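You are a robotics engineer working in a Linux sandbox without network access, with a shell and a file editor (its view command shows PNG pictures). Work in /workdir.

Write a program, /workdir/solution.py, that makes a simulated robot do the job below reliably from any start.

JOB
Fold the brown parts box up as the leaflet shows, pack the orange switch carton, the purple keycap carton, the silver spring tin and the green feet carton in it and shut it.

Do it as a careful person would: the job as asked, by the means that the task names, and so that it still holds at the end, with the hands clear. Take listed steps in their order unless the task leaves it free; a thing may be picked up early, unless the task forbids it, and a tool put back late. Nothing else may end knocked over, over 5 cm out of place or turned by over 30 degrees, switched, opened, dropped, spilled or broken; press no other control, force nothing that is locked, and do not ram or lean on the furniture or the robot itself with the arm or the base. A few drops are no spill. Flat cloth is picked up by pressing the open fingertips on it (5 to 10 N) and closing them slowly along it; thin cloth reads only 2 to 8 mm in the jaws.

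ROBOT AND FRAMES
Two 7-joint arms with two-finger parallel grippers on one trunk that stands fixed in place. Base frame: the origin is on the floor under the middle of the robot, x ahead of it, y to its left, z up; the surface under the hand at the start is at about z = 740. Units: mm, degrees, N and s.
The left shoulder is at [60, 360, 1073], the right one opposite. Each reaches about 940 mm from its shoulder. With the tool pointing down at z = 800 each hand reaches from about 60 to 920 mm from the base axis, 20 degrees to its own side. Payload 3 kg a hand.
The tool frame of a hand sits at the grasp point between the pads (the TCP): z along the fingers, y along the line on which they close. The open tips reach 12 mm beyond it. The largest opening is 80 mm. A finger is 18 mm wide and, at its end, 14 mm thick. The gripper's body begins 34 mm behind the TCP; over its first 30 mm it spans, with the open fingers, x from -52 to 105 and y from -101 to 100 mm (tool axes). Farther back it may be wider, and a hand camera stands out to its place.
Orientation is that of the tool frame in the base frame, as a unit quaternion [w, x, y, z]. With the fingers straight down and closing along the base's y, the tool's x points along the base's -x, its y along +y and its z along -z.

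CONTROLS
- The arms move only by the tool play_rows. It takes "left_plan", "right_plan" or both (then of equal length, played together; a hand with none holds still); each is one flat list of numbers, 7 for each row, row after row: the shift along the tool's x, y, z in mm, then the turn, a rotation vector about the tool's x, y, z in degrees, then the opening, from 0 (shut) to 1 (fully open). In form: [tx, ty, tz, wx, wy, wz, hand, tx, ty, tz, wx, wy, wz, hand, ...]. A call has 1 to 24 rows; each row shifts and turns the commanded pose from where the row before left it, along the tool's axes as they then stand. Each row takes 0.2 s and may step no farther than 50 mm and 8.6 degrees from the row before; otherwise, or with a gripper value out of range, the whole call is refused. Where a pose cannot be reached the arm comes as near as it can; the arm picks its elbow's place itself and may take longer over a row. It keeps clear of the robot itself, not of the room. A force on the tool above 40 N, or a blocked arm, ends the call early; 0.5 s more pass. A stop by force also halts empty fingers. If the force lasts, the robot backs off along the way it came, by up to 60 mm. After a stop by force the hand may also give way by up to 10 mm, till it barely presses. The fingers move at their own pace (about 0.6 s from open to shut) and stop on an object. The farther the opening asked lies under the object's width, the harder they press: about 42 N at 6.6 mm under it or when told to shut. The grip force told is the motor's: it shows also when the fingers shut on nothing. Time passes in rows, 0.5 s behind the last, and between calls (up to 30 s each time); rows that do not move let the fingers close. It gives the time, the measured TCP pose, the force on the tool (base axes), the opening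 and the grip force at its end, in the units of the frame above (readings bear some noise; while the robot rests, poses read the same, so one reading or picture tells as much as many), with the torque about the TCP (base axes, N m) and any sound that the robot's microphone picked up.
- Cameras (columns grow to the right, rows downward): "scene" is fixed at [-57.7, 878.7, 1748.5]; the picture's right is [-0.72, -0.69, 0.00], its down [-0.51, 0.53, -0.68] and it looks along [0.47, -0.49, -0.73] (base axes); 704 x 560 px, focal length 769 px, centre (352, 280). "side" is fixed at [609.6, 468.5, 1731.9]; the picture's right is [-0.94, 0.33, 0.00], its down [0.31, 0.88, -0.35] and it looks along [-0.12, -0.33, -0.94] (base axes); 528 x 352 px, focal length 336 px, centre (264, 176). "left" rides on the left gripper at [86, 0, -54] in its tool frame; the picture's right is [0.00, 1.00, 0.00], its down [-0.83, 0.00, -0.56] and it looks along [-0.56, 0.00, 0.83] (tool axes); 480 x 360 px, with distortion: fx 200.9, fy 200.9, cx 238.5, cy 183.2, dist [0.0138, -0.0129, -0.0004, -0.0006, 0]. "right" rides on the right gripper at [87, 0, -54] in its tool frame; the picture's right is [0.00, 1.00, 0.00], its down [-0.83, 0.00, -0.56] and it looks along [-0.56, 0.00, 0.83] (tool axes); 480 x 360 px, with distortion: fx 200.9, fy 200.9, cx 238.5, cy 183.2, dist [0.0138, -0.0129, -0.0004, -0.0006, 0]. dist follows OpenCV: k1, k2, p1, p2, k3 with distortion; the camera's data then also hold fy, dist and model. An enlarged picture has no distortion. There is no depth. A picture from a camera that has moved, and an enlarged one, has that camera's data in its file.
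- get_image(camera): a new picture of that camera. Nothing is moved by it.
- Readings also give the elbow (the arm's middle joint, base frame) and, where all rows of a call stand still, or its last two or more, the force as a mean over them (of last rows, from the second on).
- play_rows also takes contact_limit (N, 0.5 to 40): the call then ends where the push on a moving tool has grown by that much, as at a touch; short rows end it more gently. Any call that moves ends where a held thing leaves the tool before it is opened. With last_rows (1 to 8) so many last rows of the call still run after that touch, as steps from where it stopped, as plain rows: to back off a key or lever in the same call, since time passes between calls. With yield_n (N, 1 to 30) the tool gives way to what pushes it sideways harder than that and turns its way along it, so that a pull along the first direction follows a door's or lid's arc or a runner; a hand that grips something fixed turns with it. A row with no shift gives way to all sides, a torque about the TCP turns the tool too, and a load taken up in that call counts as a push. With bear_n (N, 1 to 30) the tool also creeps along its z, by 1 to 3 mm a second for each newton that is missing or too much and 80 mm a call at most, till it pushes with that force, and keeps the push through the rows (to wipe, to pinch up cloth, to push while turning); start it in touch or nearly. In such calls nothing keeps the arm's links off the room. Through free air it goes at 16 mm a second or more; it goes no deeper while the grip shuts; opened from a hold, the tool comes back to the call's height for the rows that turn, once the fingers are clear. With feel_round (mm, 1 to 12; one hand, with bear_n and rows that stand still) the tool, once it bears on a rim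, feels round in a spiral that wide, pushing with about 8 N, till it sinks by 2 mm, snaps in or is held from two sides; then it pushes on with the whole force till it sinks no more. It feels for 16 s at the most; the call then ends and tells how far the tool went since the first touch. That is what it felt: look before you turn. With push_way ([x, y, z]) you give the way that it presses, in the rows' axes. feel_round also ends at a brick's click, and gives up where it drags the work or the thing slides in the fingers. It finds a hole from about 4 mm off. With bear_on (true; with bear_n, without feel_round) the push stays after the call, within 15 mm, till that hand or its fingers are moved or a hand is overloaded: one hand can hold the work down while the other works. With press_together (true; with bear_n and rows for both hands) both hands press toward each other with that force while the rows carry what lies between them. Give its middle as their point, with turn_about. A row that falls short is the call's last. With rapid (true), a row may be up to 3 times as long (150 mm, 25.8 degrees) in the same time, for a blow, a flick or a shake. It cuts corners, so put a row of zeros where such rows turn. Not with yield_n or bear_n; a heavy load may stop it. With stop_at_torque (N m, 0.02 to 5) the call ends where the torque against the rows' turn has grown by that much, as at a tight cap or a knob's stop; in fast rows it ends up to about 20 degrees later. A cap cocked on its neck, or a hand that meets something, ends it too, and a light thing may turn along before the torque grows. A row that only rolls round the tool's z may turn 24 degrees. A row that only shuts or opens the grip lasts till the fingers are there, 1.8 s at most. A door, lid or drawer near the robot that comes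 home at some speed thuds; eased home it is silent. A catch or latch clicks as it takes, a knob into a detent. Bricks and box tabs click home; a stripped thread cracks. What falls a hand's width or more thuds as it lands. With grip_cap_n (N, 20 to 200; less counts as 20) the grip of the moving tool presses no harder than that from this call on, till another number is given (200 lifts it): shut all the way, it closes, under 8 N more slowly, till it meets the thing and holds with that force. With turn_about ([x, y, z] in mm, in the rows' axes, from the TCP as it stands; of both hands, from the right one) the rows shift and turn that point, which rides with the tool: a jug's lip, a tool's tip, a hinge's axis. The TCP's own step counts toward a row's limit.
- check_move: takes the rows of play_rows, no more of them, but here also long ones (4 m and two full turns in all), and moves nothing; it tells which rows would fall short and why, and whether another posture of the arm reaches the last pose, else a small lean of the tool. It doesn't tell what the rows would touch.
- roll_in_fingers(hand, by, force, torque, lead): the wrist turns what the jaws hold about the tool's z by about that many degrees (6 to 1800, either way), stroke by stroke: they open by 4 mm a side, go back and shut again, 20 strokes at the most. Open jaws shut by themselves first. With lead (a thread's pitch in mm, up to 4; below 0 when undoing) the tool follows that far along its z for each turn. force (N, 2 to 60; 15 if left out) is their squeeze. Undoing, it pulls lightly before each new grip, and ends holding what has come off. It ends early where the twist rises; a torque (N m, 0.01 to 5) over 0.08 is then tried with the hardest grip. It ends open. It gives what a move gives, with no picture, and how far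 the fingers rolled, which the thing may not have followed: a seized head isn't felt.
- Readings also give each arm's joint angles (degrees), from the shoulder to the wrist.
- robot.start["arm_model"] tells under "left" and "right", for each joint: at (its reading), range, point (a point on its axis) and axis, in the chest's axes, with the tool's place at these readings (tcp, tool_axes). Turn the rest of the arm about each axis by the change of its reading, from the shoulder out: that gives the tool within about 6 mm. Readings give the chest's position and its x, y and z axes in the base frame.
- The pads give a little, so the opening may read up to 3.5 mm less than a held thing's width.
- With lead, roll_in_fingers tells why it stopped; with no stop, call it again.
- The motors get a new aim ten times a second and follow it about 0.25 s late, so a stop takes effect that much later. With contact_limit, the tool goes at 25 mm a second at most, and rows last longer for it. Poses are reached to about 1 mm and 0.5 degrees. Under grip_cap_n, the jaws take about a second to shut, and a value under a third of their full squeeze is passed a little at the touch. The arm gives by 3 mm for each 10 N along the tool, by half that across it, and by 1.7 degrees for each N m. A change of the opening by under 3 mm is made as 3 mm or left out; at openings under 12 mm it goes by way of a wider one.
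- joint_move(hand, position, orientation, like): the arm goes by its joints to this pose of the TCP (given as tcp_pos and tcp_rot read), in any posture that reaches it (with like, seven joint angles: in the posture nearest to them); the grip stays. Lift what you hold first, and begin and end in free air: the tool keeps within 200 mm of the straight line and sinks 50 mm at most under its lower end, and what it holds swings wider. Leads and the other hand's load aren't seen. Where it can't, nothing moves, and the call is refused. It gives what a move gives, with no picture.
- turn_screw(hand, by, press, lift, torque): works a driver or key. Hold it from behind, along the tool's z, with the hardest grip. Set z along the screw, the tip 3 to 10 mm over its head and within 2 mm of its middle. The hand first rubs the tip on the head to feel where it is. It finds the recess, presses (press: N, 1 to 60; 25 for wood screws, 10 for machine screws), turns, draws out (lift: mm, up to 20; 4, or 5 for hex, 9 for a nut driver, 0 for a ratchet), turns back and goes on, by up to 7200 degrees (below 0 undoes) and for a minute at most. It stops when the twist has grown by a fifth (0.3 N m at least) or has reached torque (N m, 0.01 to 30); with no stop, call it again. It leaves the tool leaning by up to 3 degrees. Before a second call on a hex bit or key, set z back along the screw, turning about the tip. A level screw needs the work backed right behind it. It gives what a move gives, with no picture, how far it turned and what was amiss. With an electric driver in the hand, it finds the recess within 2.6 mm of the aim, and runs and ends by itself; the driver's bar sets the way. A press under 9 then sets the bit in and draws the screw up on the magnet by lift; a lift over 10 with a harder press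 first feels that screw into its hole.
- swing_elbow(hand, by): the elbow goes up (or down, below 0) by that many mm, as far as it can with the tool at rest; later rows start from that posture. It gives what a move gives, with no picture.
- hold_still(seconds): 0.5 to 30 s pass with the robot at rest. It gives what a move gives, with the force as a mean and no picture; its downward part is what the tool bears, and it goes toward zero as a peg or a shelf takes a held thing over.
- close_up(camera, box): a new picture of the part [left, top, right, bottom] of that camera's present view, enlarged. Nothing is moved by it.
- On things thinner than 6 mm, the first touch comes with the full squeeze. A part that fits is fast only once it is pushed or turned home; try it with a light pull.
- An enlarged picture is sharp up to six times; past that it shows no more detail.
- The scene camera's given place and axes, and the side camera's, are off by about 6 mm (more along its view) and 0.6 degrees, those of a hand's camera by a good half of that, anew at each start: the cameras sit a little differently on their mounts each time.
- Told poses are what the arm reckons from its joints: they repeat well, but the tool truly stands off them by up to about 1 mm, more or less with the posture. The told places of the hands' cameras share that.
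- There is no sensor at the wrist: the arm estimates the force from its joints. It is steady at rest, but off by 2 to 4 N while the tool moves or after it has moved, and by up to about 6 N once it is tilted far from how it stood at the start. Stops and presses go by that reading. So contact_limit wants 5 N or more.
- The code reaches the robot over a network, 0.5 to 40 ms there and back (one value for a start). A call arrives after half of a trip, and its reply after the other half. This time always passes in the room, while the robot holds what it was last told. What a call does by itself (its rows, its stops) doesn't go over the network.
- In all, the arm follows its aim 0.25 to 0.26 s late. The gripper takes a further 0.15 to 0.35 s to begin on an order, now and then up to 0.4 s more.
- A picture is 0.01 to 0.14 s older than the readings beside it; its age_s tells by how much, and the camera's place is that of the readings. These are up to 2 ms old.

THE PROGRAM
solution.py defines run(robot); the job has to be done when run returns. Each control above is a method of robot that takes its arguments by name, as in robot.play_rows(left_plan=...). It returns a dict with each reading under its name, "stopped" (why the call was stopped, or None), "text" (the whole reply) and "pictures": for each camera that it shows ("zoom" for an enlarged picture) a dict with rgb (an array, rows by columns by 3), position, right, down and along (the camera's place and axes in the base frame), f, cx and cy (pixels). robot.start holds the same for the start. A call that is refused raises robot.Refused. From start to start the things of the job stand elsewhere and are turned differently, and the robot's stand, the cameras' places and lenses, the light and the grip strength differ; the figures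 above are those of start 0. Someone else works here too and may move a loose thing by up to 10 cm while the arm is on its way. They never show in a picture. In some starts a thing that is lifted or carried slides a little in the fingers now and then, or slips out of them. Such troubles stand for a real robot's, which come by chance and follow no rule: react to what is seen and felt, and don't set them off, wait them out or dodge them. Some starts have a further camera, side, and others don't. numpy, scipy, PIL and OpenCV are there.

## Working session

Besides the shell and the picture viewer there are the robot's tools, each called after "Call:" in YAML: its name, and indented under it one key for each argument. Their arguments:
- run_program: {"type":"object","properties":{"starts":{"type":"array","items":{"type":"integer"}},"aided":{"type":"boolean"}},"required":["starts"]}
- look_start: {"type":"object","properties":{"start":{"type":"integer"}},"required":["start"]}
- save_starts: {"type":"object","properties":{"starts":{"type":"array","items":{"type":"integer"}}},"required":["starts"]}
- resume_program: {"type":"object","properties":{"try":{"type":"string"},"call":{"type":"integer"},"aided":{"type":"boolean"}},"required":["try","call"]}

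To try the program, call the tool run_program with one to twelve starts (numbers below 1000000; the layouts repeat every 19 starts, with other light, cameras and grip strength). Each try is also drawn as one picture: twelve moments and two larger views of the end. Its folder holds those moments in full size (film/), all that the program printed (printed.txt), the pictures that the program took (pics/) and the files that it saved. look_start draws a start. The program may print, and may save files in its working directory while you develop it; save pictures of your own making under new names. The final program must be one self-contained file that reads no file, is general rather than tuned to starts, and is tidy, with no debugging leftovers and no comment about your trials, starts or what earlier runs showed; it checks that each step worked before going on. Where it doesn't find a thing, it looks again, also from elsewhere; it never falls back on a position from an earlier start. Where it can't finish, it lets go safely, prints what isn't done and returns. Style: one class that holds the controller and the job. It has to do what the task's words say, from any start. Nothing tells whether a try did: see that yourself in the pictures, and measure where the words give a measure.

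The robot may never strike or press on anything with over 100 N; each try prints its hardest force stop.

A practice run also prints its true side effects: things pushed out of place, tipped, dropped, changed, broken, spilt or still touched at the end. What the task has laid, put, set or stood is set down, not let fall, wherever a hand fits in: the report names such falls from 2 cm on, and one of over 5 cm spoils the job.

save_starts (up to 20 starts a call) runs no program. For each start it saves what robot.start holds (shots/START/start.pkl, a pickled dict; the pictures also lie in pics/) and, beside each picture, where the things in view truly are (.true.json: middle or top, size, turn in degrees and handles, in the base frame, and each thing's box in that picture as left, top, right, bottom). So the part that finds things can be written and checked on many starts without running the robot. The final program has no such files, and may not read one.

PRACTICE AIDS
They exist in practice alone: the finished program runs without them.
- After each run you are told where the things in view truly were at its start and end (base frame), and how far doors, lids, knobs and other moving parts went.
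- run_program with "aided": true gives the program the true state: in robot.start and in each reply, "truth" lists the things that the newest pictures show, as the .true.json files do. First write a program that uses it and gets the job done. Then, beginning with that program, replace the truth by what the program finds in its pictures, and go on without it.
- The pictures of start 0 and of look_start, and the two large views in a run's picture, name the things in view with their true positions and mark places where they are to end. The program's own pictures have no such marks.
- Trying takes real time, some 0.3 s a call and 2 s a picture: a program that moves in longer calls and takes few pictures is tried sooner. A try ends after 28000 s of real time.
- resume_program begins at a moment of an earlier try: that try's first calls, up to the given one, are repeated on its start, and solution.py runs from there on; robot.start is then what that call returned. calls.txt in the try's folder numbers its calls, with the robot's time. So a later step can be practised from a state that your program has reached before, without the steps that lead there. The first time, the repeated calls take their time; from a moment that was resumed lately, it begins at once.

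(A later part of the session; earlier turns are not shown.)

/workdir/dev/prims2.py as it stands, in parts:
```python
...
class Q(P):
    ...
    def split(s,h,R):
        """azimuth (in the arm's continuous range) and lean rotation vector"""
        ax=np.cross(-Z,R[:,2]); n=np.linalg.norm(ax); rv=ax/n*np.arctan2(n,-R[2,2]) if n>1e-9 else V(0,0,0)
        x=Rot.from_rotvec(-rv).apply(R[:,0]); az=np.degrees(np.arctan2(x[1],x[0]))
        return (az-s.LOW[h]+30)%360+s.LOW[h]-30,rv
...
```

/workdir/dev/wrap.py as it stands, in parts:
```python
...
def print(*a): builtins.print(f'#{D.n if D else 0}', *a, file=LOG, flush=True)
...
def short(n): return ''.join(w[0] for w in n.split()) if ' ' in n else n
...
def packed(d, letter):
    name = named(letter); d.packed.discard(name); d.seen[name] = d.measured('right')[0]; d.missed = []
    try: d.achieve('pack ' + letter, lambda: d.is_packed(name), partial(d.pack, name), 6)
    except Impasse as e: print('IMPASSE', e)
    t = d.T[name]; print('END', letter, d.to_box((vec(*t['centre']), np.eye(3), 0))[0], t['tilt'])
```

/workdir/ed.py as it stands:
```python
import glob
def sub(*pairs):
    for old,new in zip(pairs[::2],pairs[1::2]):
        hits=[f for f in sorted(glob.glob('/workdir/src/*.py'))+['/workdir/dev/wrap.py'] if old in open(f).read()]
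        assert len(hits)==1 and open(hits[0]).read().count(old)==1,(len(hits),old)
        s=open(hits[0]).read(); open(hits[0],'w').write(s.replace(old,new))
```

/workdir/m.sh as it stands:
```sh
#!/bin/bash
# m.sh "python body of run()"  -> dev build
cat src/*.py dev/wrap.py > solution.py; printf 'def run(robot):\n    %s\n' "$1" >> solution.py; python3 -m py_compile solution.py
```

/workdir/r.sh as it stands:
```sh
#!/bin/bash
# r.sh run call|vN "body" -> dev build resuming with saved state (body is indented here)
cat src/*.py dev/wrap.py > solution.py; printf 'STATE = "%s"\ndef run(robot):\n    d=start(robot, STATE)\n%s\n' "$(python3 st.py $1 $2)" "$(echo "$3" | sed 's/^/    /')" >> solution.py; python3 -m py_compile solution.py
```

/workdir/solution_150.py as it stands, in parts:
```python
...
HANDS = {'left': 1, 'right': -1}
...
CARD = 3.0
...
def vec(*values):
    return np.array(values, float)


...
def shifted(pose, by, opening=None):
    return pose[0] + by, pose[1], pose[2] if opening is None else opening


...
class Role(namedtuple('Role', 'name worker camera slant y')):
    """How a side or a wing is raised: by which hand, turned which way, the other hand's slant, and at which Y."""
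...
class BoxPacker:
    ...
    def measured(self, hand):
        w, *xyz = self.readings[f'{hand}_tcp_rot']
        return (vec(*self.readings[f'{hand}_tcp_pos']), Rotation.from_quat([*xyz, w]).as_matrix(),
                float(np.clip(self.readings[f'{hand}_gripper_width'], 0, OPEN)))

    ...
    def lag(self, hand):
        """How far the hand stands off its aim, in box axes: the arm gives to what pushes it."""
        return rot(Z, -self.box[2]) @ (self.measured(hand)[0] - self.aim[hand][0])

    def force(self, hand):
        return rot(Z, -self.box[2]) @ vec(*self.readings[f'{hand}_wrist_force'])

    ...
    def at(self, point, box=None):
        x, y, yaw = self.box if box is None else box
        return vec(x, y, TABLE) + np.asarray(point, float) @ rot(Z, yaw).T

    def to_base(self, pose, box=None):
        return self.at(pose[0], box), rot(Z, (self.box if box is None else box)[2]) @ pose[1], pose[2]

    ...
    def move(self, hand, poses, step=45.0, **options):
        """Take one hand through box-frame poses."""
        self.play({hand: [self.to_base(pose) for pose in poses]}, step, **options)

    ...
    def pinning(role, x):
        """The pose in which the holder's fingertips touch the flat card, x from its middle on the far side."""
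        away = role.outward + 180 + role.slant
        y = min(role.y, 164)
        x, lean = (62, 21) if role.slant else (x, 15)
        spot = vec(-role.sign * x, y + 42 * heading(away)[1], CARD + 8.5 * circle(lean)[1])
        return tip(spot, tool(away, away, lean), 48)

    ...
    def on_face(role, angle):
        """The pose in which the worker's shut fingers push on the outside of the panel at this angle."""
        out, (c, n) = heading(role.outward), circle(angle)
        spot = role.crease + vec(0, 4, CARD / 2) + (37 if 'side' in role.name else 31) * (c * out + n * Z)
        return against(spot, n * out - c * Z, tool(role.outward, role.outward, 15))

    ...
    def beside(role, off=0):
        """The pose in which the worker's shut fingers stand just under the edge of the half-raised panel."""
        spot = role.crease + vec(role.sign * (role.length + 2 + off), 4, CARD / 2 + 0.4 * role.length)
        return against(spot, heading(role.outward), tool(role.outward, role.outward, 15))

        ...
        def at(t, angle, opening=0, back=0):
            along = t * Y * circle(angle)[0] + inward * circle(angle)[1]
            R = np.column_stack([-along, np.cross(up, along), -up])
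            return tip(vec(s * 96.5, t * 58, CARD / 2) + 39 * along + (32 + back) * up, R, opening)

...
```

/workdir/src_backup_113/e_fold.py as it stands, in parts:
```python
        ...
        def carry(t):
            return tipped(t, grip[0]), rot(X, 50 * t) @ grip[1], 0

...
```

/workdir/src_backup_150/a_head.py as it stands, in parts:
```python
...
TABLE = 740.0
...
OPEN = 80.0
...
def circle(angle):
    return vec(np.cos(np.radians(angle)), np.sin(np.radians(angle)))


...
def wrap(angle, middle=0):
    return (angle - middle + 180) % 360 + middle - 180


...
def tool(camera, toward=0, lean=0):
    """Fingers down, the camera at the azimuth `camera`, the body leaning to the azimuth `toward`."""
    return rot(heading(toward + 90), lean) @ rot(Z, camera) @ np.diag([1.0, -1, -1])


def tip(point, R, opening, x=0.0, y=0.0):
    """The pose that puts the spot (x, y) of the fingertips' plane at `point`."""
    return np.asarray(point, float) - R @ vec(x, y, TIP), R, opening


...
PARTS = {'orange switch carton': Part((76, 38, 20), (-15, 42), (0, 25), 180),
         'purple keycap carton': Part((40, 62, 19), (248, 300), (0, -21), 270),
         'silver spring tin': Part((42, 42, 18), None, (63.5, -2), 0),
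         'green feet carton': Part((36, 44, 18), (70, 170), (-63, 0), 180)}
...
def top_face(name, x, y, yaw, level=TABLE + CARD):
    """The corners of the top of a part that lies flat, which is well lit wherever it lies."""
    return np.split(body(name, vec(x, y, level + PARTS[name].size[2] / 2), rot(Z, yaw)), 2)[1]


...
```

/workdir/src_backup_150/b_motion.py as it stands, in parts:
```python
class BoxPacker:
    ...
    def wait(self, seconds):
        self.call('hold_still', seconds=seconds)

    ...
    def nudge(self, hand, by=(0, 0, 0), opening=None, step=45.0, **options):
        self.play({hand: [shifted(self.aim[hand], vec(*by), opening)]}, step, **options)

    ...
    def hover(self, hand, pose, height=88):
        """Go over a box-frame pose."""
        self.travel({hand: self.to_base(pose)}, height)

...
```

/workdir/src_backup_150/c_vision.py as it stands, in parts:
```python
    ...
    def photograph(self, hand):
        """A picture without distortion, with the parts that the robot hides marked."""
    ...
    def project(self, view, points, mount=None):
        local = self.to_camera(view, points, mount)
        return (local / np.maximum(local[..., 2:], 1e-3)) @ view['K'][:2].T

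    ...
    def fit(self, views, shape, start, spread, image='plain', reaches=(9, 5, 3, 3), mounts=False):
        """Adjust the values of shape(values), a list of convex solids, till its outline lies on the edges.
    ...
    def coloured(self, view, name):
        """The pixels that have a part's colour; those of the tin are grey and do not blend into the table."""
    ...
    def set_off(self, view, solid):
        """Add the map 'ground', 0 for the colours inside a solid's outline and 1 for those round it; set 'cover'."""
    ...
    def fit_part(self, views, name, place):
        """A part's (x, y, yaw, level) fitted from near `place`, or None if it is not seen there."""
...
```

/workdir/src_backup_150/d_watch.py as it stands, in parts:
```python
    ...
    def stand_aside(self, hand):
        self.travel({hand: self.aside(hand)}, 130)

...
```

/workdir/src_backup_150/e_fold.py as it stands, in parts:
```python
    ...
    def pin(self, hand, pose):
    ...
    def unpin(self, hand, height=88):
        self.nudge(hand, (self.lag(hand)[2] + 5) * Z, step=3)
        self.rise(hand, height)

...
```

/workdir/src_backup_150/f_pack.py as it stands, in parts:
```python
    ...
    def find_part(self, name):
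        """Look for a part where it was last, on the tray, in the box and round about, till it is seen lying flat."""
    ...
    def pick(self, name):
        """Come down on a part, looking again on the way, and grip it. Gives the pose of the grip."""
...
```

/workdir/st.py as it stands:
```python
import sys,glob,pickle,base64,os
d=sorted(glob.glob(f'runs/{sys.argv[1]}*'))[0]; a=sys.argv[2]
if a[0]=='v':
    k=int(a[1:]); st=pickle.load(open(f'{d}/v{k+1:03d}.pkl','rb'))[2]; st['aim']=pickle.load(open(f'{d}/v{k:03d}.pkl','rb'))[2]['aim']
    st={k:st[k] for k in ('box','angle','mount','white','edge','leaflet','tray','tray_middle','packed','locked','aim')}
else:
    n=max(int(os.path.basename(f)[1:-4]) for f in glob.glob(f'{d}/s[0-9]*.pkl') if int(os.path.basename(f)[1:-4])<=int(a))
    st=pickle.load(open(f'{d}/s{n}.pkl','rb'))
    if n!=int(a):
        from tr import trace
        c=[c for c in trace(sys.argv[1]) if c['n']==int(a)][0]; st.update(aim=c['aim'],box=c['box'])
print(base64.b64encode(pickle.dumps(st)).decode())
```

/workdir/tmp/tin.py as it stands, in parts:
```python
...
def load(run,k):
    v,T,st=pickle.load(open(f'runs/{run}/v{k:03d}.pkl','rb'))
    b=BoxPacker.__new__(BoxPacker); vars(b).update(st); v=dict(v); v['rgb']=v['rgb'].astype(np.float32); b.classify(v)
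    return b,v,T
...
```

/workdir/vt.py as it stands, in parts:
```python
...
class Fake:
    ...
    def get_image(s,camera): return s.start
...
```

```bash
cd /workdir
python3 - <<'E'
from ed import sub
sub('''        """The pose in which the worker's shut fingers stand just under the edge of the half-raised panel."""
        spot = role.crease + vec(role.sign * (role.length + 2 + off), 4, CARD / 2 + 0.4 * role.length)
''','''        """The pose from which the worker's shut fingers rise with the edge of the half-raised panel."""
        spot = role.crease + vec(role.sign * (role.length + 2 + off), 4, 9)
''')
E
cat > tmp/body.py <<'E'
d.untouched = False
role = Role('right side', 'right', 90, 60, 35)
d.aim = {h: d.measured(h) for h in HANDS}
d.aim['left'] = d.to_base(shifted(d.pinning(role, 30), -9 * Z))
d.box[:2] = d.at(-4 * X)[:2]
def show(k): print(k, 'L', d.force('left'), d.lag('left'), 'R', d.force('right'), d.lag('right'), d.readings['right_joint angles'][5])
show('start')
try:
    d.move('right', [shifted(d.beside(role, 10), 25 * Z), d.beside(role)]); show('beside')
    a, b = d.beside(role), d.on_face(role, 38)
    for t in (.6, .8): d.move('right', [shifted(a, t * (b[0] - a[0]))], 6); show(t)
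    for k, a in enumerate(np.linspace(38, 140, 16)[:6]):
        d.move('right', [d.on_face(role, a)], 6); show(k)
except Setback as e: print(e); show('stop')
E
./r.sh 151_start7001 18 "$(cat tmp/body.py)"
```

```text
(no output)
```

Call:
resume_program:
  try: "150_start7001"
  call: 53
  aided: true

```text
start 7001: the program ran to its end; ended at 96 s after 9 calls; force stops 0; side effects: parts box is still touched; parts box right side is still touched; parts box left side is still touched; picture: runs/154_start7001/film.png
truly, at the start (base frame, mm): brown parts box middle [470.0, 262.0, 741.0], turned -133.0 degrees; orange switch carton middle [456.0, -127.0, 754.0], turned -45.0 degrees; brown parts box inside top [471.0, 261.0, 743.0], turned -133.0 degrees; purple keycap carton middle [464.0, -248.0, 753.0], turned -52.0 degrees; silver spring tin middle [397.0, -174.0, 753.0], turned -48.0 degrees; green feet carton middle [523.0, -201.0, 753.0], turned -42.0 degrees; blue order tray middle [458.0, -186.0, 746.0], turned -48.0 degrees; brown parts box front wall middle [407.0, 321.0, 741.0], turned to -0.0 degrees (shut 90.0, open 0.0); brown parts box back wall middle [532.0, 203.0, 741.0], turned to -0.0 degrees (shut 90.0, open 0.0); brown parts box right side middle [387.0, 174.0, 741.0], turned to 0.0 degrees (shut 90.0, open 0.0); brown parts box wall top middle [387.0, 340.0, 741.0], turned to -0.0 degrees (shut 90.0, open 0.0); brown parts box left side middle [553.0, 350.0, 741.0], turned to 0.0 degrees (shut 90.0, open 0.0); brown parts box right front ear middle [323.0, 234.0, 741.0], turned to -0.0 degrees (shut 90.0, open 0.0); brown parts box inner wall middle [367.0, 359.0, 741.0], turned to -0.0 degrees (shut 90.0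, open 0.0); brown parts box right back ear middle [449.0, 115.0, 741.0], turned to 0.0 degrees (shut 90.0, open 0.0); brown parts box left front ear middle [489.0, 410.0, 741.0], turned to -0.0 degrees (shut 90.0, open 0.0)
truly, at the end (base frame, mm): brown parts box middle [472.0, 263.0, 741.0], turned -133.0 degrees; orange switch carton middle [456.0, -127.0, 754.0], turned -45.0 degrees; brown parts box inside top [473.0, 262.0, 743.0], turned -133.0 degrees; purple keycap carton middle [464.0, -248.0, 753.0], turned -52.0 degrees; silver spring tin middle [397.0, -174.0, 753.0], turned -48.0 degrees; green feet carton middle [523.0, -201.0, 753.0], turned -42.0 degrees; brown parts box right side middle [401.0, 188.0, 765.0], turned to 73.5 degrees (shut 90.0, open 0.0); brown parts box right back ear middle [464.0, 129.0, 765.0], turned to 0.1 degrees (shut 90.0, open 0.0); brown parts box left side middle [555.0, 352.0, 742.0], turned to 0.1 degrees (shut 90.0, open 0.0); brown parts box left front ear middle [491.0, 412.0, 742.0], turned to 0.0 degrees (shut 90.0, open 0.0); brown parts box front wall middle [409.0, 322.0, 742.0], turned to 0.0 degrees (shut 90.0, open 0.0); brown parts box left back ear middle [617.0, 293.0, 742.0], turned to 0.1 degrees (shut 90.0, open 0.0); brown parts box back wall middle [535.0, 204.0, 741.0], turned to 0.1 degrees (shut 90.0, open 0.0); brown parts box wall top middle [389.0, 341.0, 742.0], turned to -0.0 degrees (shut 90.0, open 0.0); brown parts box right front ear middle [338.0, 248.0, 765.0], turned to 0.0 degrees (shut 90.0, open 0.0); brown parts box right lid wing middle [521.0, 67.0, 742.0], turned to 0.0 degrees (shut 90.0, open 0.0)
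truly, parts that move: brown parts box front wall turns from 90 (shut) to 0 (open) degrees: -0 at the start, -0 to -0 on the way, 0 at the end; brown parts box back wall turns from 90 (shut) to 0 (open) degrees: -0 at the start, -0 to 0.1 on the way, 0.1 at the end; brown parts box right side turns from 90 (shut) to 0 (open) degrees: 0 at the start, 0 to 73.5 on the way, 73.5 at the end; brown parts box wall top turns from 90 (shut) to 0 (open) degrees: -0 at the start, -0 to -0 on the way, -0 at the end; brown parts box left side turns from 90 (shut) to 0 (open) degrees: 0 at the start, 0 to 0.1 on the way, 0.1 at the end; brown parts box right front ear turns from 90 (shut) to 0 (open) degrees: -0 at the start, -0 to -0 on the way, 0 at the end; brown parts box inner wall turns from 90 (shut) to 0 (open) degrees: -0 at the start, -0 to -0 on the way, -0 at the end; brown parts box right back ear turns from 90 (shut) to 0 (open) degrees: 0 at the start, 0 to 0.1 on the way, 0.1 at the end
```

```bash
cd /workdir && cat runs/154_start7001/log.txt | cut -c1-220
```

```text
#0 start L [ 4.9 -1.9 27.1] [-3.6 -0.7 10. ] R [ 0.3 -0.8 -1.7] [0. 0. 0.] 10.3
#1 beside L [ 5.  -1.5 26.4] [-3.6 -0.7 10. ] R [ 0.4 -0.   0.7] [ 0.4 -0.2 -0.3] 3.9
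#2 0.6 L [ 4.8 -1.9 27. ] [-3.7 -0.6 10. ] R [ 2.8 -1.7 -1.2] [ 1.  -0.6  0.1] 6.2
#3 0.8 L [ 4.4 -1.6 26.8] [-3.8 -0.6 10. ] R [6.5 0.5 4.9] [ 2.1 -0.4  2.2] 6.9
#4 0 L [ 3.1 -1.5 26.2] [-4.2 -0.6 10. ] R [ 8.7 -1.1  7.7] [ 2.1 -0.4  4.2] 7.6
#5 1 L [ 3.3 -1.5 26.1] [-4.2 -0.6 10. ] R [7.  1.7 5.4] [ 1.6 -0.   2.7] 8.0
#6 2 L [ 3.3 -1.5 26.5] [-4.7 -0.4 10. ] R [3.5 1.7 1.8] [ 1.5 -0.1  1. ] 8.7
#7 3 L [ 3.5 -1.6 26.8] [-4.7 -0.5 10. ] R [2.5 1.  0. ] [ 0.6 -0.1 -0.1] 9.5
#8 4 L [ 3.5 -1.6 26.6] [-4.7 -0.5 10. ] R [ 2.3 -0.4 -2.1] [ 0.5 -0.3 -0.9] 10.0
#9 5 L [ 3.5 -1.3 26.5] [-4.7 -0.5 10. ] R [ 2.1 -1.2 -3.3] [ 1.  -0.3 -0.7] 10.7
```

```bash
cd /workdir && python3 - <<'E'
from ed import sub
sub('''vec(role.sign * (role.length + 2 + off), 4, 9)''','''vec(role.sign * (role.length - 5 + off), 4, 9)''')
sub('''(worker, shifted(self.beside(role, 10), 56 * Z)),''','''(worker, shifted(self.beside(role, 17), 68 * Z)),''')
sub('''        self.hover(hand, self.beside(role, 10))
        self.move(hand, [shifted(self.beside(role, 10), 25 * Z), self.beside(role)])
''','''        self.hover(hand, self.beside(role, 17))
        self.move(hand, [shifted(self.beside(role, 17), 35 * Z), self.beside(role)])
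''')
sub('''    def coloured(self, view, name):
        """The pixels that have a part's colour; those of the tin are grey and do not blend into the table."""
''','''    def coloured(self, view, name, tint=0.13):
        """The pixels that have a part's colour; those of the tin are grey up to `tint` and stand out from the table."""
''')
sub('''        grey = saturation < 0.13
''','''        grey = saturation < tint
''')
sub('''        share = np.mean([self.coloured(view, name)[area].sum() / (area.sum() + 1) for view, area in zip(views, areas)])
''','''        masks = [self.coloured(view, name, 0.25) for view in views]  # the tin mirrors the card and the room
        share = np.mean([mask[area].sum() / (area.sum() + 1) for mask, area in zip(masks, areas)])
''')
sub('''    def pick(self, name):
        """Come down on a part, looking again on the way, and grip it. Gives the pose of the grip."""
        width = PARTS[name].size[1]
        self.seen[name] = place = self.find_part(name)
''','''    def pick(self, name):
        """Come down on a part, looking again on the way, and grip it. Gives the pose of the grip."""
        width, place = PARTS[name].size[1], self.seen[name]
''')
sub('''    def pack(self, name):
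        self.packed.discard(name)
        self.stand_aside('left')
        grip = self.pick(name)
        try:
''','''    def carry(self, name):
        """Take a part to its place; one that cannot go there is put back where it lay."""
        grip = self.pick(name)
        try:
''')
sub('''        self.seen[name] = self.own_place(name)
        self.nudge('right', opening=OPEN)
        place = self.fit_part([self.photograph('right')], name, self.own_place(name))
        if place is not None:
            self.seen[name] = place
            self.packed.add(name)

    def own_place(self, name):
        return vec(*self.at((*PARTS[name].place, 0))[:2], self.box[2] + PARTS[name].turn, TABLE + CARD)

    def is_packed(self, name):
        return name in self.packed and np.linalg.norm(self.seen[name][:2] - self.own_place(name)[:2]) < 8
''','''        self.seen[name] = self.own_place(name)
        self.nudge('right', opening=OPEN)

    def pack(self, name):
        self.stand_aside('left')
        self.seen[name] = place = self.find_part(name)
        if not self.is_own_place(name, place):
            self.carry(name)
            place = self.fit_part([self.photograph('right')], name, self.own_place(name))
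        if place is not None and self.is_own_place(name, place):
            self.packed.add(name)

    def own_place(self, name):
        return vec(*self.at((*PARTS[name].place, 0))[:2], self.box[2] + PARTS[name].turn, TABLE + CARD)

    def is_own_place(self, name, place):
        off = place - self.own_place(name)
        return np.hypot(*off[:2]) < 8 and (not PARTS[name].hues or abs(wrap(2 * off[2])) / 2 < 10)

    def is_packed(self, name):
        return name in self.packed
''')
E
cat > tmp/tin3.py <<'E'
import sys; sys.path.insert(0,'tmp')
from tin import *
import os
from multiprocessing import Pool
name='silver spring tin'
def shares(b,v,place):
    spread=[6,6,.1,.1]
    for reaches in ((8, 5), (4, 3), (3, 3)):
        area=b.set_off(v, top_face(name, *place))
        place, tally = b.fit([v], lambda values: [top_face(name, *values)], place, spread, 'ground', reaches)
    f,s=tally.sum(0)
    return f>0.65*s+3,[b.coloured(v,name,t)[area].sum()/(area.sum()+1) for t in (.13,.2,.25,.3)],place
def one(run):
    out=[]; rng=np.random.default_rng(0)
    for f in sorted(glob.glob(f'runs/{run}/v*.pkl')):
        k=int(f[-7:-4]); v,T,st=pickle.load(open(f,'rb'))
        if v['hand']!='right' or name not in T or not st.get('locked') or len(st.get('packed',()))!=2 or st['angle']['back wall']>40 or v['eye'][2]>1020: continue
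        b,v,T=load(run,k); t=T[name]
        if t.get('tilt',0)%180 or t['centre'][2]>756: continue
        p=vec(*t['centre'][:2],0,t['foot_top_z'][0])
        c=b.project(v,vec(*p[:2],761))
        if not(60<c[0]<420 and 60<c[1]<260): continue
        out.append((run,k,1,*shares(b,v,p)[:2]))
        for q in [b.own_place(name)]+[p+vec(*circle(rng.uniform(0,360))*rng.uniform(45,110),0,0) for _ in range(3)]:
            if np.hypot(*(q-p)[:2])>40:
                ok,sh,pl=shares(b,v,q)
                if np.hypot(*(pl-p)[:2])>10: out.append((run,k,0,ok,sh))
    return out
if __name__=='__main__':
    runs={d.split('start')[1]:os.path.basename(d) for d in sorted(glob.glob('runs/1*')) if len(glob.glob(d+'/v*.pkl'))>60}
    with Pool(2) as p: R=sum(p.map(one,list(runs.values())),[])
    P=[r for r in R if r[2]]; N=[r for r in R if not r[2]]
    print(len(runs),len(P),len(N),'outline ok',sum(r[3] for r in P),sum(r[3] for r in N))
    for i,t in enumerate((.13,.2,.25,.3)): print(t,'missed',[(r[0][9:],r[1]) for r in P if r[3] and r[4][i]<=.2][:8],sum(r[3] and r[4][i]<=.2 for r in P),'false',[(r[0][9:],r[1],round(r[4][i],2)) for r in N if r[3] and r[4][i]>.2][:8])
    print([(r[0],r[1]) for r in P if not r[3]][:10])
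E
time PYTHONPATH=$PYTHONPATH:. python3 tmp/tin3.py
```

```text
43 264 972 outline ok 264 19
0.13 missed [('2013', 86), ('2013', 92), ('7006', 90), ('7006', 96), ('7006', 99), ('7006', 104), ('7006', 109), ('7006', 110)] 22 false []
0.2 missed [] 0 false []
0.25 missed [] 0 false []
0.3 missed [] 0 false []
[]
real	1m40.896s
user	2m53.231s
sys	0m8.326s
```

```bash
cd /workdir && python3 - <<'E'
from ed import sub
sub('''    def pack(self, name):
        self.stand_aside('left')
''','''    def pack(self, name):
        """Carry a part to its place unless it already lies there, and note where it is then seen."""
        self.packed.discard(name)
        self.stand_aside('left')
''')
sub('''        if place is not None and self.is_own_place(name, place):
            self.packed.add(name)
''','''        if place is not None:
            self.seen[name] = place
            self.packed.add(name)
''')
sub('''        return name in self.packed
''','''        return name in self.packed and self.is_own_place(name, self.seen[name])
''')
E
cat src/*.py | awk 'length>120'; cat tmp/wt.py; python3 tr.py 151_start7001 250 285 | cut -c1-150 | grep -v "look\|settle\|take_post"
```

```text
import sys,glob,pickle
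for d in sorted(glob.glob(f'runs/{sys.argv[1]}*'))[:int(sys.argv[2])]:
    out=[]; last=None
    for f in sorted(glob.glob(d+'/v[0-9]*.pkl')):
        T=pickle.load(open(f,'rb'))[1]
        w=T.get('wall top',{}).get('now',0)
        if w>60 and (last is None or abs(w-last)>0.45): out.append(f"v{f[-7:-4]}:{w:.1f}"); last=w
    print(d[5:], *out)
#252 pinch r3 [0 -58 27] lag[0.1 -0 -0.4] w47.8 F[-0 -0 -2]
#253 pinch r1 [0 -58 27] lag[0.1 -0.3 -0.6] w9.4 F[-0 0 -2]
#254 slide r24 [84 -39 30] lag[-0.2 -0.6 -0.1] w9.4 F[-1 1 -1]
#255 slide r7 [102 -21 30] lag[0.1 0.1 -0.2] w9.4 F[-0 1 -0]
#256 unpinch r1 [-0 -58 27] lag[0.2 -0.1 1] w9.4 F[0 -0 0]
#257 unpinch r1 [-0 -58 27] lag[0 -0 -0.1] w40.3 F[-0 1 -1]
#258 unpinch r1 [-0 -58 67] lag[0.1 -1 -0.4] w40.3 F[0 1 -2]
#259 rise r1 [-0 -58 76] lag[0.3 -0.6 0] w40.3 F[-0 1 -1]
#265 stand_aside r4 [80 -290 218] lag[-0.1 -0 -0.3] w80.0 F[-1 0 -2]
#266 hover l24 [-96 31 89] lag[0.8 0.2 0.9] w47.8 F[-2 0 -1]
#267 hover l2 [-97 16 78] lag[1 0.3 -0.1] w47.8 F[-0 -1 -0]
#270 pinch l3 [-97 36 33] lag[0.1 0.1 -0] w47.8 F[-1 -2 0]
#271 pinch l1 [-97 36 33] lag[0.3 0 -0] w2.7 F[-1 -2 -1]
#272 rock l18 [-97 108 23] lag[0.8 0.8 3] w2.9 F[2 -1 11]
#273 wait hold_still
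#274 rock l18 [-97 36 33] lag[-0.5 1 1.1] w2.9 F[-1 -1 -2]
#275 unpinch l1 [-97 36 33] lag[-0.4 0.9 1] w39.8 F[-1 -1 -1]
#276 unpinch l1 [-98 13 66] lag[-0.4 0.5 0.6] w39.8 F[-0 -1 -2]
#277 rise l1 [-98 13 78] lag[-0.4 0.6 1] w39.8 F[-0 -2 -2]
#284 stand_aside l6 [-226 377 218] lag[1 -0.7 -0.4] w79.8 F[1 -1 -0]
#285 hover r8 [97 -55 122] lag[-0.2 -0 0.3] w80.0 F[-1 -1 -1]
```

```bash
cd /workdir && cat > tmp/body.py <<'E'
def show(k):
    T = {x['name'].replace('brown parts box ', ''): x for c in ('scene', 'right') for x in robot.get_image(camera=c).get('truth', [])}
    print(k, d.force('right'), d.lag('right'), *[f"{short(n)}={T[n]['now']:.1f}" for n in ('front wall', 'wall top', 'inner wall') if n in T], T['brown parts box']['centre'])
d.untouched = False
d.stand_aside('left'); show('start')
for y, w in ((-50.5, 3), (-50.5, 15), (-48.5, 3), (-47, 3)):
    d.pin('right', tip((0, y, 51), tool(270), OPEN)); d.wait(w); show(f'held {y} {w}')
    d.unpin('right'); show('free'); d.wait(20); show('later')
E
./r.sh 151_start7006 424 "$(cat tmp/body.py)"
```

```text
(no output)
```

Call:
resume_program:
  try: "151_start7006"
  call: 424
  aided: true

```text
start 7006: the program ran to its end; ended at 901 s after 63 calls; force stops 0; side effects: none; picture: runs/155_start7006/film.png
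truly, at the start (base frame, mm): brown parts box middle [526.0, 215.0, 741.0], turned -62.0 degrees; orange switch carton middle [463.0, -165.0, 754.0], turned 113.0 degrees; brown parts box inside top [528.0, 215.0, 743.0], turned -62.0 degrees; purple keycap carton middle [502.0, -50.0, 753.0], turned 106.0 degrees; silver spring tin middle [536.0, -144.0, 753.0], turned 110.0 degrees; green feet carton middle [429.0, -71.0, 753.0], turned 116.0 degrees; brown parts box left back ear middle [545.0, 362.0, 741.0], turned to 0.0 degrees (shut 90.0, open 0.0); brown parts box left lid wing middle [625.0, 392.0, 741.0], turned to 0.0 degrees (shut 90.0, open 0.0); brown parts box back wall middle [603.0, 255.0, 741.0], turned to -0.0 degrees (shut 90.0, open 0.0); brown parts box left side middle [469.0, 321.0, 741.0], turned to 0.0 degrees (shut 90.0, open 0.0); brown parts box lid middle [674.0, 293.0, 741.0], turned to -0.0 degrees (shut 90.0, open 0.0); brown parts box lid flap middle [742.0, 329.0, 741.0], turned to 0.0 degrees (shut 90.0, open 0.0); brown parts box left front ear middle [392.0, 280.0, 741.0], turned to -0.0 degrees (shut 90.0, open 0.0); blue order tray middle [483.0, -110.0, 746.0], turned 110.0 degrees; brown parts box front wall middle [450.0, 174.0, 741.0], turned to -0.0 degrees (shut 90.0, open 0.0); brown parts box right lid wing middle [728.0, 198.0, 741.0], turned to 0.0 degrees (shut 90.0, open 0.0)
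truly, at the end (base frame, mm): brown parts box middle [503.0, 155.0, 741.0], turned -25.0 degrees; orange switch carton middle [463.0, -165.0, 754.0], turned 113.0 degrees; brown parts box inside top [503.0, 156.0, 743.0], turned -25.0 degrees; purple keycap carton middle [502.0, -50.0, 753.0], turned 106.0 degrees; silver spring tin middle [536.0, -144.0, 753.0], turned 110.0 degrees; green feet carton middle [429.0, -71.0, 753.0], turned 116.0 degrees; brown parts box wall top middle [478.0, 102.0, 791.0], turned to 89.8 degrees (shut 90.0, open 0.0); brown parts box inner wall middle [479.0, 105.0, 766.0], turned to 89.3 degrees (shut 90.0, open 0.0); brown parts box front wall middle [476.0, 99.0, 766.0], turned to 89.4 degrees (shut 90.0, open 0.0); brown parts box left front ear middle [417.0, 131.0, 766.0], turned to 89.6 degrees (shut 90.0, open 0.0); brown parts box right front ear middle [539.0, 73.0, 766.0], turned to 89.6 degrees (shut 90.0, open 0.0); brown parts box left side middle [415.0, 196.0, 766.0], turned to 89.3 degrees (shut 90.0, open 0.0); brown parts box right side middle [590.0, 113.0, 766.0], turned to 89.3 degrees (shut 90.0, open 0.0); brown parts box left back ear middle [466.0, 239.0, 766.0], turned to 85.4 degrees (shut 90.0, open 0.0); brown parts box right back ear middle [591.0, 180.0, 766.0], turned to 84.9 degrees (shut 90.0, open 0.0); brown parts box back wall middle [539.0, 232.0, 748.0], turned to 14.1 degrees (shut 90.0, open 0.0)
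truly, parts that move: brown parts box left back ear turns from 90 (shut) to 0 (open) degrees: 0 at the start, -9.5 to 145.5 on the way, 85.4 at the end; brown parts box left lid wing turns from 90 (shut) to 0 (open) degrees: 0 at the start, 0 to 153.6 on the way, 90.7 at the end; brown parts box back wall turns from 90 (shut) to 0 (open) degrees: -0 at the start, -1 to 90.7 on the way, 14.1 at the end; brown parts box left side turns from 90 (shut) to 0 (open) degrees: 0 at the start, 0 to 139.1 on the way, 89.3 at the end; brown parts box lid turns from 90 (shut) to 0 (open) degrees: -0 at the start, -0.5 to 0.8 on the way, -0.1 at the end; brown parts box lid flap turns from 90 (shut) to 0 (open) degrees: 0 at the start, 0 to 113.7 on the way, 66.2 at the end; brown parts box left front ear turns from 90 (shut) to 0 (open) degrees: -0 at the start, -9.5 to 144.5 on the way, 89.6 at the end; brown parts box front wall turns from 90 (shut) to 0 (open) degrees: -0 at the start, -0 to 91.1 on the way, 89.4 at the end
```

```bash
cd /workdir && cat runs/155_start7006/log.txt | cut -c1-220
```

```text
#1 start [-0.8  0.3  0.8] [0.  0.1 0.1] fw=89.5 wt=79.2 iw=99.8 [502.0, 154.0, 741.0]
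#7 held -50.5 3 [-4.  -7.1 22.9] [-0.4  1.6 11.4] fw=90.6 wt=87.4 iw=91.7 [503.0, 155.0, 741.0]
#9 free [-0.7  0.1  0. ] [-0.6 -0.  -0.6] fw=89.4 wt=87.5 iw=91.7 [503.0, 155.0, 741.0]
#10 later [-0.9  0.1  0. ] [-0.6  0.2 -0.5] fw=89.4 wt=87.5 iw=91.7 [503.0, 155.0, 741.0]
#16 held -50.5 15 [-3.1 -4.5 22.8] [-0.3  2.4 11.5] fw=90.6 wt=88.3 iw=90.8 [503.0, 155.0, 741.0]
#18 free [-1.8  0.9 -0.7] [-0.2 -0.4 -0.2] fw=89.4 wt=88.3 iw=90.8 [503.0, 155.0, 741.0]
#19 later [-1.7  0.8 -0.5] [-0.1 -0.3 -0.2] fw=89.4 wt=88.3 iw=90.8 [503.0, 155.0, 741.0]
#25 held -48.5 3 [-2.4 -3.8 23.2] [-0.1  1.9 11.5] fw=90.6 wt=89.3 iw=89.9 [503.0, 155.0, 741.0]
#27 free [-1.4  0.6  0.1] [-0.1 -0.5  0.3] fw=89.4 wt=89.3 iw=89.9 [503.0, 155.0, 741.0]
#28 later [-1.   0.7  0.3] [-0.2 -0.2  0.5] fw=89.4 wt=89.3 iw=89.9 [503.0, 155.0, 741.0]
#34 held -47 3 [-1.6 -3.8 22. ] [ 0.   1.2 12. ] fw=90.6 wt=89.8 iw=89.4 [503.0, 155.0, 741.0]
#36 free [-1.3  1.   0.1] [-0.2  0.1  0.2] fw=89.4 wt=89.8 iw=89.3 [503.0, 155.0, 741.0]
#37 later [-1.4  1.  -0.1] [-0.3  0.1  0.2] fw=89.4 wt=89.8 iw=89.3 [503.0, 155.0, 741.0]
```

```bash
cd /workdir && ./m.sh "start(robot).do_job()"
```

```text
(no output)
```

Call:
run_program:
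  starts: [7006,7001,4008,5006]
  aided: true

```text
start 7006: the program ran to its end; ended at 982 s after 588 calls; force stops 0; side effects: none; picture: runs/156_start7006/film.png
truly, at the start (base frame, mm): brown parts box middle [526.0, 215.0, 741.0], turned -62.0 degrees; orange switch carton middle [463.0, -165.0, 754.0], turned 113.0 degrees; brown parts box inside top [528.0, 215.0, 743.0], turned -62.0 degrees; purple keycap carton middle [502.0, -50.0, 753.0], turned 106.0 degrees; silver spring tin middle [536.0, -144.0, 753.0], turned 110.0 degrees; green feet carton middle [429.0, -71.0, 753.0], turned 116.0 degrees; brown parts box left back ear middle [545.0, 362.0, 741.0], turned to 0.0 degrees (shut 90.0, open 0.0); brown parts box left lid wing middle [625.0, 392.0, 741.0], turned to 0.0 degrees (shut 90.0, open 0.0); brown parts box back wall middle [603.0, 255.0, 741.0], turned to -0.0 degrees (shut 90.0, open 0.0); brown parts box left side middle [469.0, 321.0, 741.0], turned to 0.0 degrees (shut 90.0, open 0.0); brown parts box lid middle [674.0, 293.0, 741.0], turned to -0.0 degrees (shut 90.0, open 0.0); brown parts box lid flap middle [742.0, 329.0, 741.0], turned to 0.0 degrees (shut 90.0, open 0.0); brown parts box left front ear middle [392.0, 280.0, 741.0], turned to -0.0 degrees (shut 90.0, open 0.0); blue order tray middle [483.0, -110.0, 746.0], turned 110.0 degrees; brown parts box front wall middle [450.0, 174.0, 741.0], turned to -0.0 degrees (shut 90.0, open 0.0); brown parts box right lid wing middle [728.0, 198.0, 741.0], turned to 0.0 degrees (shut 90.0, open 0.0)
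truly, at the end (base frame, mm): brown parts box middle [500.0, 153.0, 741.0], turned -24.0 degrees; orange switch carton middle [510.0, 179.0, 753.0], turned -24.0 degrees; brown parts box inside top [501.0, 155.0, 743.0], turned -24.0 degrees; purple keycap carton middle [491.0, 135.0, 752.0], turned 156.0 degrees; silver spring tin middle [557.0, 125.0, 752.0], turned 110.0 degrees; green feet carton middle [443.0, 181.0, 752.0], turned 65.0 degrees; brown parts box wall top middle [477.0, 100.0, 791.0], turned to 88.6 degrees (shut 90.0, open 0.0); brown parts box right front ear middle [538.0, 73.0, 766.0], turned to 89.6 degrees (shut 90.0, open 0.0); brown parts box front wall middle [475.0, 97.0, 766.0], turned to 89.4 degrees (shut 90.0, open 0.0); brown parts box inner wall middle [478.0, 103.0, 767.0], turned to 90.6 degrees (shut 90.0, open 0.0); brown parts box lid flap middle [480.0, 108.0, 767.0], turned to 85.7 degrees (shut 90.0, open 0.0); brown parts box lid middle [503.0, 160.0, 789.0], turned to 94.0 degrees (shut 90.0, open 0.0); brown parts box right lid wing middle [586.0, 120.0, 771.0], turned to 90.2 degrees (shut 90.0, open 0.0); brown parts box right side middle [589.0, 114.0, 766.0], turned to 89.5 degrees (shut 90.0, open 0.0); blue order tray middle [483.0, -110.0, 746.0], turned 110.0 degrees; brown parts box left front ear middle [415.0, 128.0, 766.0], turned to 89.6 degrees (shut 90.0, open 0.0)
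truly, parts that move: brown parts box left back ear turns from 90 (shut) to 0 (open) degrees: 0 at the start, -9.7 to 145.4 on the way, 89.5 at the end; brown parts box left lid wing turns from 90 (shut) to 0 (open) degrees: 0 at the start, 0 to 153.1 on the way, 90.1 at the end; brown parts box back wall turns from 90 (shut) to 0 (open) degrees: -0 at the start, -1 to 90.6 on the way, 87.5 at the end; brown parts box left side turns from 90 (shut) to 0 (open) degrees: 0 at the start, 0 to 139.2 on the way, 89.5 at the end; brown parts box lid turns from 90 (shut) to 0 (open) degrees: -0 at the start, -0.5 to 94 on the way, 94 at the end; brown parts box lid flap turns from 90 (shut) to 0 (open) degrees: 0 at the start, 0 to 116.8 on the way, 85.7 at the end; brown parts box left front ear turns from 90 (shut) to 0 (open) degrees: -0 at the start, -9.7 to 144 on the way, 89.6 at the end; brown parts box front wall turns from 90 (shut) to 0 (open) degrees: -0 at the start, -0 to 91.1 on the way, 89.4 at the end

start 7001: the program ran to its end; ended at 1028 s after 617 calls; force stops 1, the hardest at 40 N; side effects: none; picture: runs/156_start7001/film.png
truly, at the start (base frame, mm): brown parts box middle [470.0, 262.0, 741.0], turned -133.0 degrees; orange switch carton middle [456.0, -127.0, 754.0], turned -45.0 degrees; brown parts box inside top [471.0, 261.0, 743.0], turned -133.0 degrees; purple keycap carton middle [464.0, -248.0, 753.0], turned -52.0 degrees; silver spring tin middle [397.0, -174.0, 753.0], turned -48.0 degrees; green feet carton middle [523.0, -201.0, 753.0], turned -42.0 degrees; blue order tray middle [458.0, -186.0, 746.0], turned -48.0 degrees; brown parts box front wall middle [407.0, 321.0, 741.0], turned to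 -0.0 degrees (shut 90.0, open 0.0); brown parts box back wall middle [532.0, 203.0, 741.0], turned to -0.0 degrees (shut 90.0, open 0.0); brown parts box right side middle [387.0, 174.0, 741.0], turned to 0.0 degrees (shut 90.0, open 0.0); brown parts box wall top middle [387.0, 340.0, 741.0], turned to -0.0 degrees (shut 90.0, open 0.0); brown parts box left side middle [553.0, 350.0, 741.0], turned to 0.0 degrees (shut 90.0, open 0.0); brown parts box right front ear middle [323.0, 234.0, 741.0], turned to -0.0 degrees (shut 90.0, open 0.0); brown parts box inner wall middle [367.0, 359.0, 741.0], turned to -0.0 degrees (shut 90.0, open 0.0); brown parts box right back ear middle [449.0, 115.0, 741.0], turned to 0.0 degrees (shut 90.0, open 0.0); brown parts box left front ear middle [489.0, 410.0, 741.0], turned to -0.0 degrees (shut 90.0, open 0.0)
truly, at the end (base frame, mm): brown parts box middle [498.0, 148.0, 741.0], turned -24.0 degrees; orange switch carton middle [508.0, 172.0, 753.0], turned 156.0 degrees; brown parts box inside top [499.0, 150.0, 743.0], turned -24.0 degrees; purple keycap carton middle [490.0, 126.0, 752.0], turned -24.0 degrees; silver spring tin middle [557.0, 120.0, 752.0], turned -49.0 degrees; green feet carton middle [441.0, 173.0, 752.0], turned -113.0 degrees; brown parts box wall top middle [475.0, 94.0, 791.0], turned to 89.2 degrees (shut 90.0, open 0.0); brown parts box right front ear middle [536.0, 67.0, 766.0], turned to 89.6 degrees (shut 90.0, open 0.0); brown parts box front wall middle [473.0, 91.0, 766.0], turned to 89.4 degrees (shut 90.0, open 0.0); brown parts box inner wall middle [476.0, 98.0, 767.0], turned to 89.9 degrees (shut 90.0, open 0.0); brown parts box lid flap middle [478.0, 102.0, 764.0], turned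 to 84.3 degrees (shut 90.0, open 0.0); brown parts box lid middle [501.0, 154.0, 787.0], turned to 95.4 degrees (shut 90.0, open 0.0); brown parts box right lid wing middle [584.0, 116.0, 769.0], turned to 92.4 degrees (shut 90.0, open 0.0); brown parts box right side middle [587.0, 109.0, 766.0], turned to 89.8 degrees (shut 90.0, open 0.0); brown parts box left front ear middle [413.0, 122.0, 766.0], turned to 89.6 degrees (shut 90.0, open 0.0); brown parts box left back ear middle [459.0, 229.0, 766.0], turned to 89.5 degrees (shut 90.0, open 0.0)
truly, parts that move: brown parts box front wall turns from 90 (shut) to 0 (open) degrees: -0 at the start, -0 to 91 on the way, 89.4 at the end; brown parts box back wall turns from 90 (shut) to 0 (open) degrees: -0 at the start, -1.1 to 90.6 on the way, 87.6 at the end; brown parts box right side turns from 90 (shut) to 0 (open) degrees: 0 at the start, 0 to 140.1 on the way, 89.8 at the end; brown parts box wall top turns from 90 (shut) to 0 (open) degrees: -0 at the start, -0 to 93.7 on the way, 89.2 at the end; brown parts box left side turns from 90 (shut) to 0 (open) degrees: 0 at the start, 0 to 141.3 on the way, 89.8 at the end; brown parts box right front ear turns from 90 (shut) to 0 (open) degrees: -0 at the start, -11.6 to 145.5 on the way, 89.6 at the end; brown parts box inner wall turns from 90 (shut) to 0 (open) degrees: -0 at the start, -0 to 108.6 on the way, 89.9 at the end; brown parts box right back ear turns from 90 (shut) to 0 (open) degrees: 0 at the start, -11.6 to 145.5 on the way, 89.5 at the end

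start 4008: the program ran to its end; ended at 1028 s after 609 calls; force stops 0; side effects: none; picture: runs/156_start4008/film.png
truly, at the start (base frame, mm): brown parts box middle [544.0, 266.0, 741.0], turned 169.0 degrees; orange switch carton middle [445.0, -135.0, 754.0], turned -63.0 degrees; brown parts box inside top [543.0, 265.0, 743.0], turned 169.0 degrees; purple keycap carton middle [414.0, -253.0, 753.0], turned -70.0 degrees; silver spring tin middle [374.0, -161.0, 753.0], turned -66.0 degrees; green feet carton middle [485.0, -227.0, 753.0], turned -60.0 degrees; blue order tray middle [428.0, -192.0, 746.0], turned -66.0 degrees; brown parts box left side middle [663.0, 242.0, 741.0], turned to 0.0 degrees (shut 90.0, open 0.0); brown parts box front wall middle [561.0, 351.0, 741.0], turned to -0.0 degrees (shut 90.0, open 0.0); brown parts box left front ear middle [680.0, 328.0, 741.0], turned to -0.0 degrees (shut 90.0, open 0.0); brown parts box back wall middle [527.0, 182.0, 741.0], turned to -0.0 degrees (shut 90.0, open 0.0); brown parts box left back ear middle [645.0, 158.0, 741.0], turned to 0.0 degrees (shut 90.0, open 0.0); brown parts box wall top middle [566.0, 378.0, 741.0], turned to -0.0 degrees (shut 90.0, open 0.0); brown parts box inner wall middle [572.0, 405.0, 741.0], turned to -0.0 degrees (shut 90.0, open 0.0); brown parts box right side middle [425.0, 290.0, 741.0], turned to 0.0 degrees (shut 90.0, open 0.0); brown parts box lid middle [511.0, 102.0, 741.0], turned to -0.0 degrees (shut 90.0, open 0.0)
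truly, at the end (base frame, mm): brown parts box middle [498.0, 147.0, 741.0], turned -24.0 degrees; brown parts box inside top [499.0, 149.0, 743.0], turned -24.0 degrees; purple keycap carton middle [490.0, 128.0, 752.0], turned -24.0 degrees; brown parts box wall top middle [475.0, 94.0, 791.0], turned to 87.1 degrees (shut 90.0, open 0.0); brown parts box right front ear middle [537.0, 67.0, 766.0], turned to 89.6 degrees (shut 90.0, open 0.0); brown parts box front wall middle [474.0, 91.0, 766.0], turned to 89.4 degrees (shut 90.0, open 0.0); brown parts box inner wall middle [476.0, 97.0, 767.0], turned to 92.0 degrees (shut 90.0, open 0.0); brown parts box lid flap middle [478.0, 101.0, 768.0], turned to 85.9 degrees (shut 90.0, open 0.0); brown parts box lid middle [501.0, 154.0, 789.0], turned to 93.8 degrees (shut 90.0, open 0.0); brown parts box right lid wing middle [585.0, 115.0, 771.0], turned to 90.0 degrees (shut 90.0, open 0.0); brown parts box right side middle [587.0, 108.0, 766.0], turned to 89.5 degrees (shut 90.0, open 0.0); brown parts box left front ear middle [413.0, 121.0, 766.0], turned to 89.6 degrees (shut 90.0, open 0.0); brown parts box left back ear middle [459.0, 229.0, 766.0], turned to 89.4 degrees (shut 90.0, open 0.0); brown parts box back wall middle [524.0, 205.0, 766.0], turned to 87.5 degrees (shut 90.0, open 0.0); brown parts box right back ear middle [585.0, 173.0, 766.0], turned to 89.4 degrees (shut 90.0, open 0.0); brown parts box left lid wing middle [416.0, 189.0, 771.0], turned to 89.9 degrees (shut 90.0, open 0.0)
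truly, parts that move: brown parts box left side turns from 90 (shut) to 0 (open) degrees: 0 at the start, 0 to 139.1 on the way, 89.5 at the end; brown parts box front wall turns from 90 (shut) to 0 (open) degrees: -0 at the start, -0 to 91.2 on the way, 89.4 at the end; brown parts box left front ear turns from 90 (shut) to 0 (open) degrees: -0 at the start, -9.4 to 144.5 on the way, 89.6 at the end; brown parts box back wall turns from 90 (shut) to 0 (open) degrees: -0 at the start, -0.9 to 90.8 on the way, 87.5 at the end; brown parts box left back ear turns from 90 (shut) to 0 (open) degrees: 0 at the start, -9.4 to 145.8 on the way, 89.4 at the end; brown parts box wall top turns from 90 (shut) to 0 (open) degrees: -0 at the start, -0 to 87.2 on the way, 87.1 at the end; brown parts box inner wall turns from 90 (shut) to 0 (open) degrees: -0 at the start, -0 to 110.2 on the way, 92 at the end; brown parts box right side turns from 90 (shut) to 0 (open) degrees: 0 at the start, 0 to 137.3 on the way, 89.5 at the end

start 5006: the program ran to its end; ended at 1017 s after 611 calls; force stops 0; side effects: none; picture: runs/156_start5006/film.png
truly, at the start (base frame, mm): brown parts box middle [470.0, 262.0, 741.0], turned -133.0 degrees; orange switch carton middle [456.0, -127.0, 754.0], turned -45.0 degrees; brown parts box inside top [471.0, 260.0, 743.0], turned -133.0 degrees; purple keycap carton middle [464.0, -248.0, 753.0], turned -52.0 degrees; silver spring tin middle [397.0, -174.0, 753.0], turned -48.0 degrees; green feet carton middle [523.0, -201.0, 753.0], turned -42.0 degrees; blue order tray middle [458.0, -186.0, 746.0], turned -48.0 degrees; brown parts box back wall middle [533.0, 202.0, 741.0], turned to -0.0 degrees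 (shut 90.0, open 0.0); brown parts box left back ear middle [615.0, 291.0, 741.0], turned to 0.0 degrees (shut 90.0, open 0.0); brown parts box left side middle [553.0, 350.0, 741.0], turned to 0.0 degrees (shut 90.0, open 0.0); brown parts box lid middle [591.0, 147.0, 741.0], turned to -0.0 degrees (shut 90.0, open 0.0); brown parts box left lid wing middle [669.0, 225.0, 741.0], turned to 0.0 degrees (shut 90.0, open 0.0); brown parts box front wall middle [407.0, 321.0, 741.0], turned to -0.0 degrees (shut 90.0, open 0.0); brown parts box left front ear middle [489.0, 410.0, 741.0], turned to -0.0 degrees (shut 90.0, open 0.0); brown parts box right back ear middle [449.0, 115.0, 741.0], turned to 0.0 degrees (shut 90.0, open 0.0); brown parts box lid flap middle [647.0, 94.0, 741.0], turned to 0.0 degrees (shut 90.0, open 0.0)
truly, at the end (base frame, mm): brown parts box middle [498.0, 152.0, 741.0], turned -24.0 degrees; orange switch carton middle [509.0, 175.0, 753.0], turned 157.0 degrees; brown parts box inside top [499.0, 153.0, 743.0], turned -24.0 degrees; purple keycap carton middle [489.0, 132.0, 752.0], turned -24.0 degrees; green feet carton middle [440.0, 177.0, 752.0], turned -114.0 degrees; brown parts box wall top middle [474.0, 98.0, 791.0], turned to 89.1 degrees (shut 90.0, open 0.0); brown parts box right front ear middle [536.0, 71.0, 766.0], turned to 89.6 degrees (shut 90.0, open 0.0); brown parts box front wall middle [473.0, 95.0, 766.0], turned to 89.4 degrees (shut 90.0, open 0.0); brown parts box inner wall middle [476.0, 102.0, 767.0], turned to 90.1 degrees (shut 90.0, open 0.0); brown parts box lid flap middle [477.0, 106.0, 766.0], turned to 85.1 degrees (shut 90.0, open 0.0); brown parts box lid middle [501.0, 158.0, 788.0],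 turned to 94.5 degrees (shut 90.0, open 0.0); brown parts box right lid wing middle [584.0, 119.0, 770.0], turned to 90.0 degrees (shut 90.0, open 0.0); brown parts box right side middle [586.0, 112.0, 766.0], turned to 89.6 degrees (shut 90.0, open 0.0); brown parts box left back ear middle [459.0, 233.0, 766.0], turned to 89.4 degrees (shut 90.0, open 0.0); brown parts box left front ear middle [413.0, 126.0, 766.0], turned to 89.6 degrees (shut 90.0, open 0.0); brown parts box back wall middle [524.0, 209.0, 766.0], turned to 87.5 degrees (shut 90.0, open 0.0)
truly, parts that move: brown parts box back wall turns from 90 (shut) to 0 (open) degrees: -0 at the start, -1.1 to 91 on the way, 87.5 at the end; brown parts box left back ear turns from 90 (shut) to 0 (open) degrees: 0 at the start, -9.8 to 144.7 on the way, 89.4 at the end; brown parts box left side turns from 90 (shut) to 0 (open) degrees: 0 at the start, 0 to 139.3 on the way, 89.6 at the end; brown parts box lid turns from 90 (shut) to 0 (open) degrees: -0 at the start, -0.4 to 94.5 on the way, 94.5 at the end; brown parts box left lid wing turns from 90 (shut) to 0 (open) degrees: 0 at the start, 0 to 153 on the way, 89.6 at the end; brown parts box front wall turns from 90 (shut) to 0 (open) degrees: -0 at the start, -0 to 91.1 on the way, 89.4 at the end; brown parts box left front ear turns from 90 (shut) to 0 (open) degrees: -0 at the start, -9.9 to 145.1 on the way, 89.6 at the end; brown parts box right back ear turns from 90 (shut) to 0 (open) degrees: 0 at the start, -8.7 to 145.4 on the way, 89.4 at the end
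```

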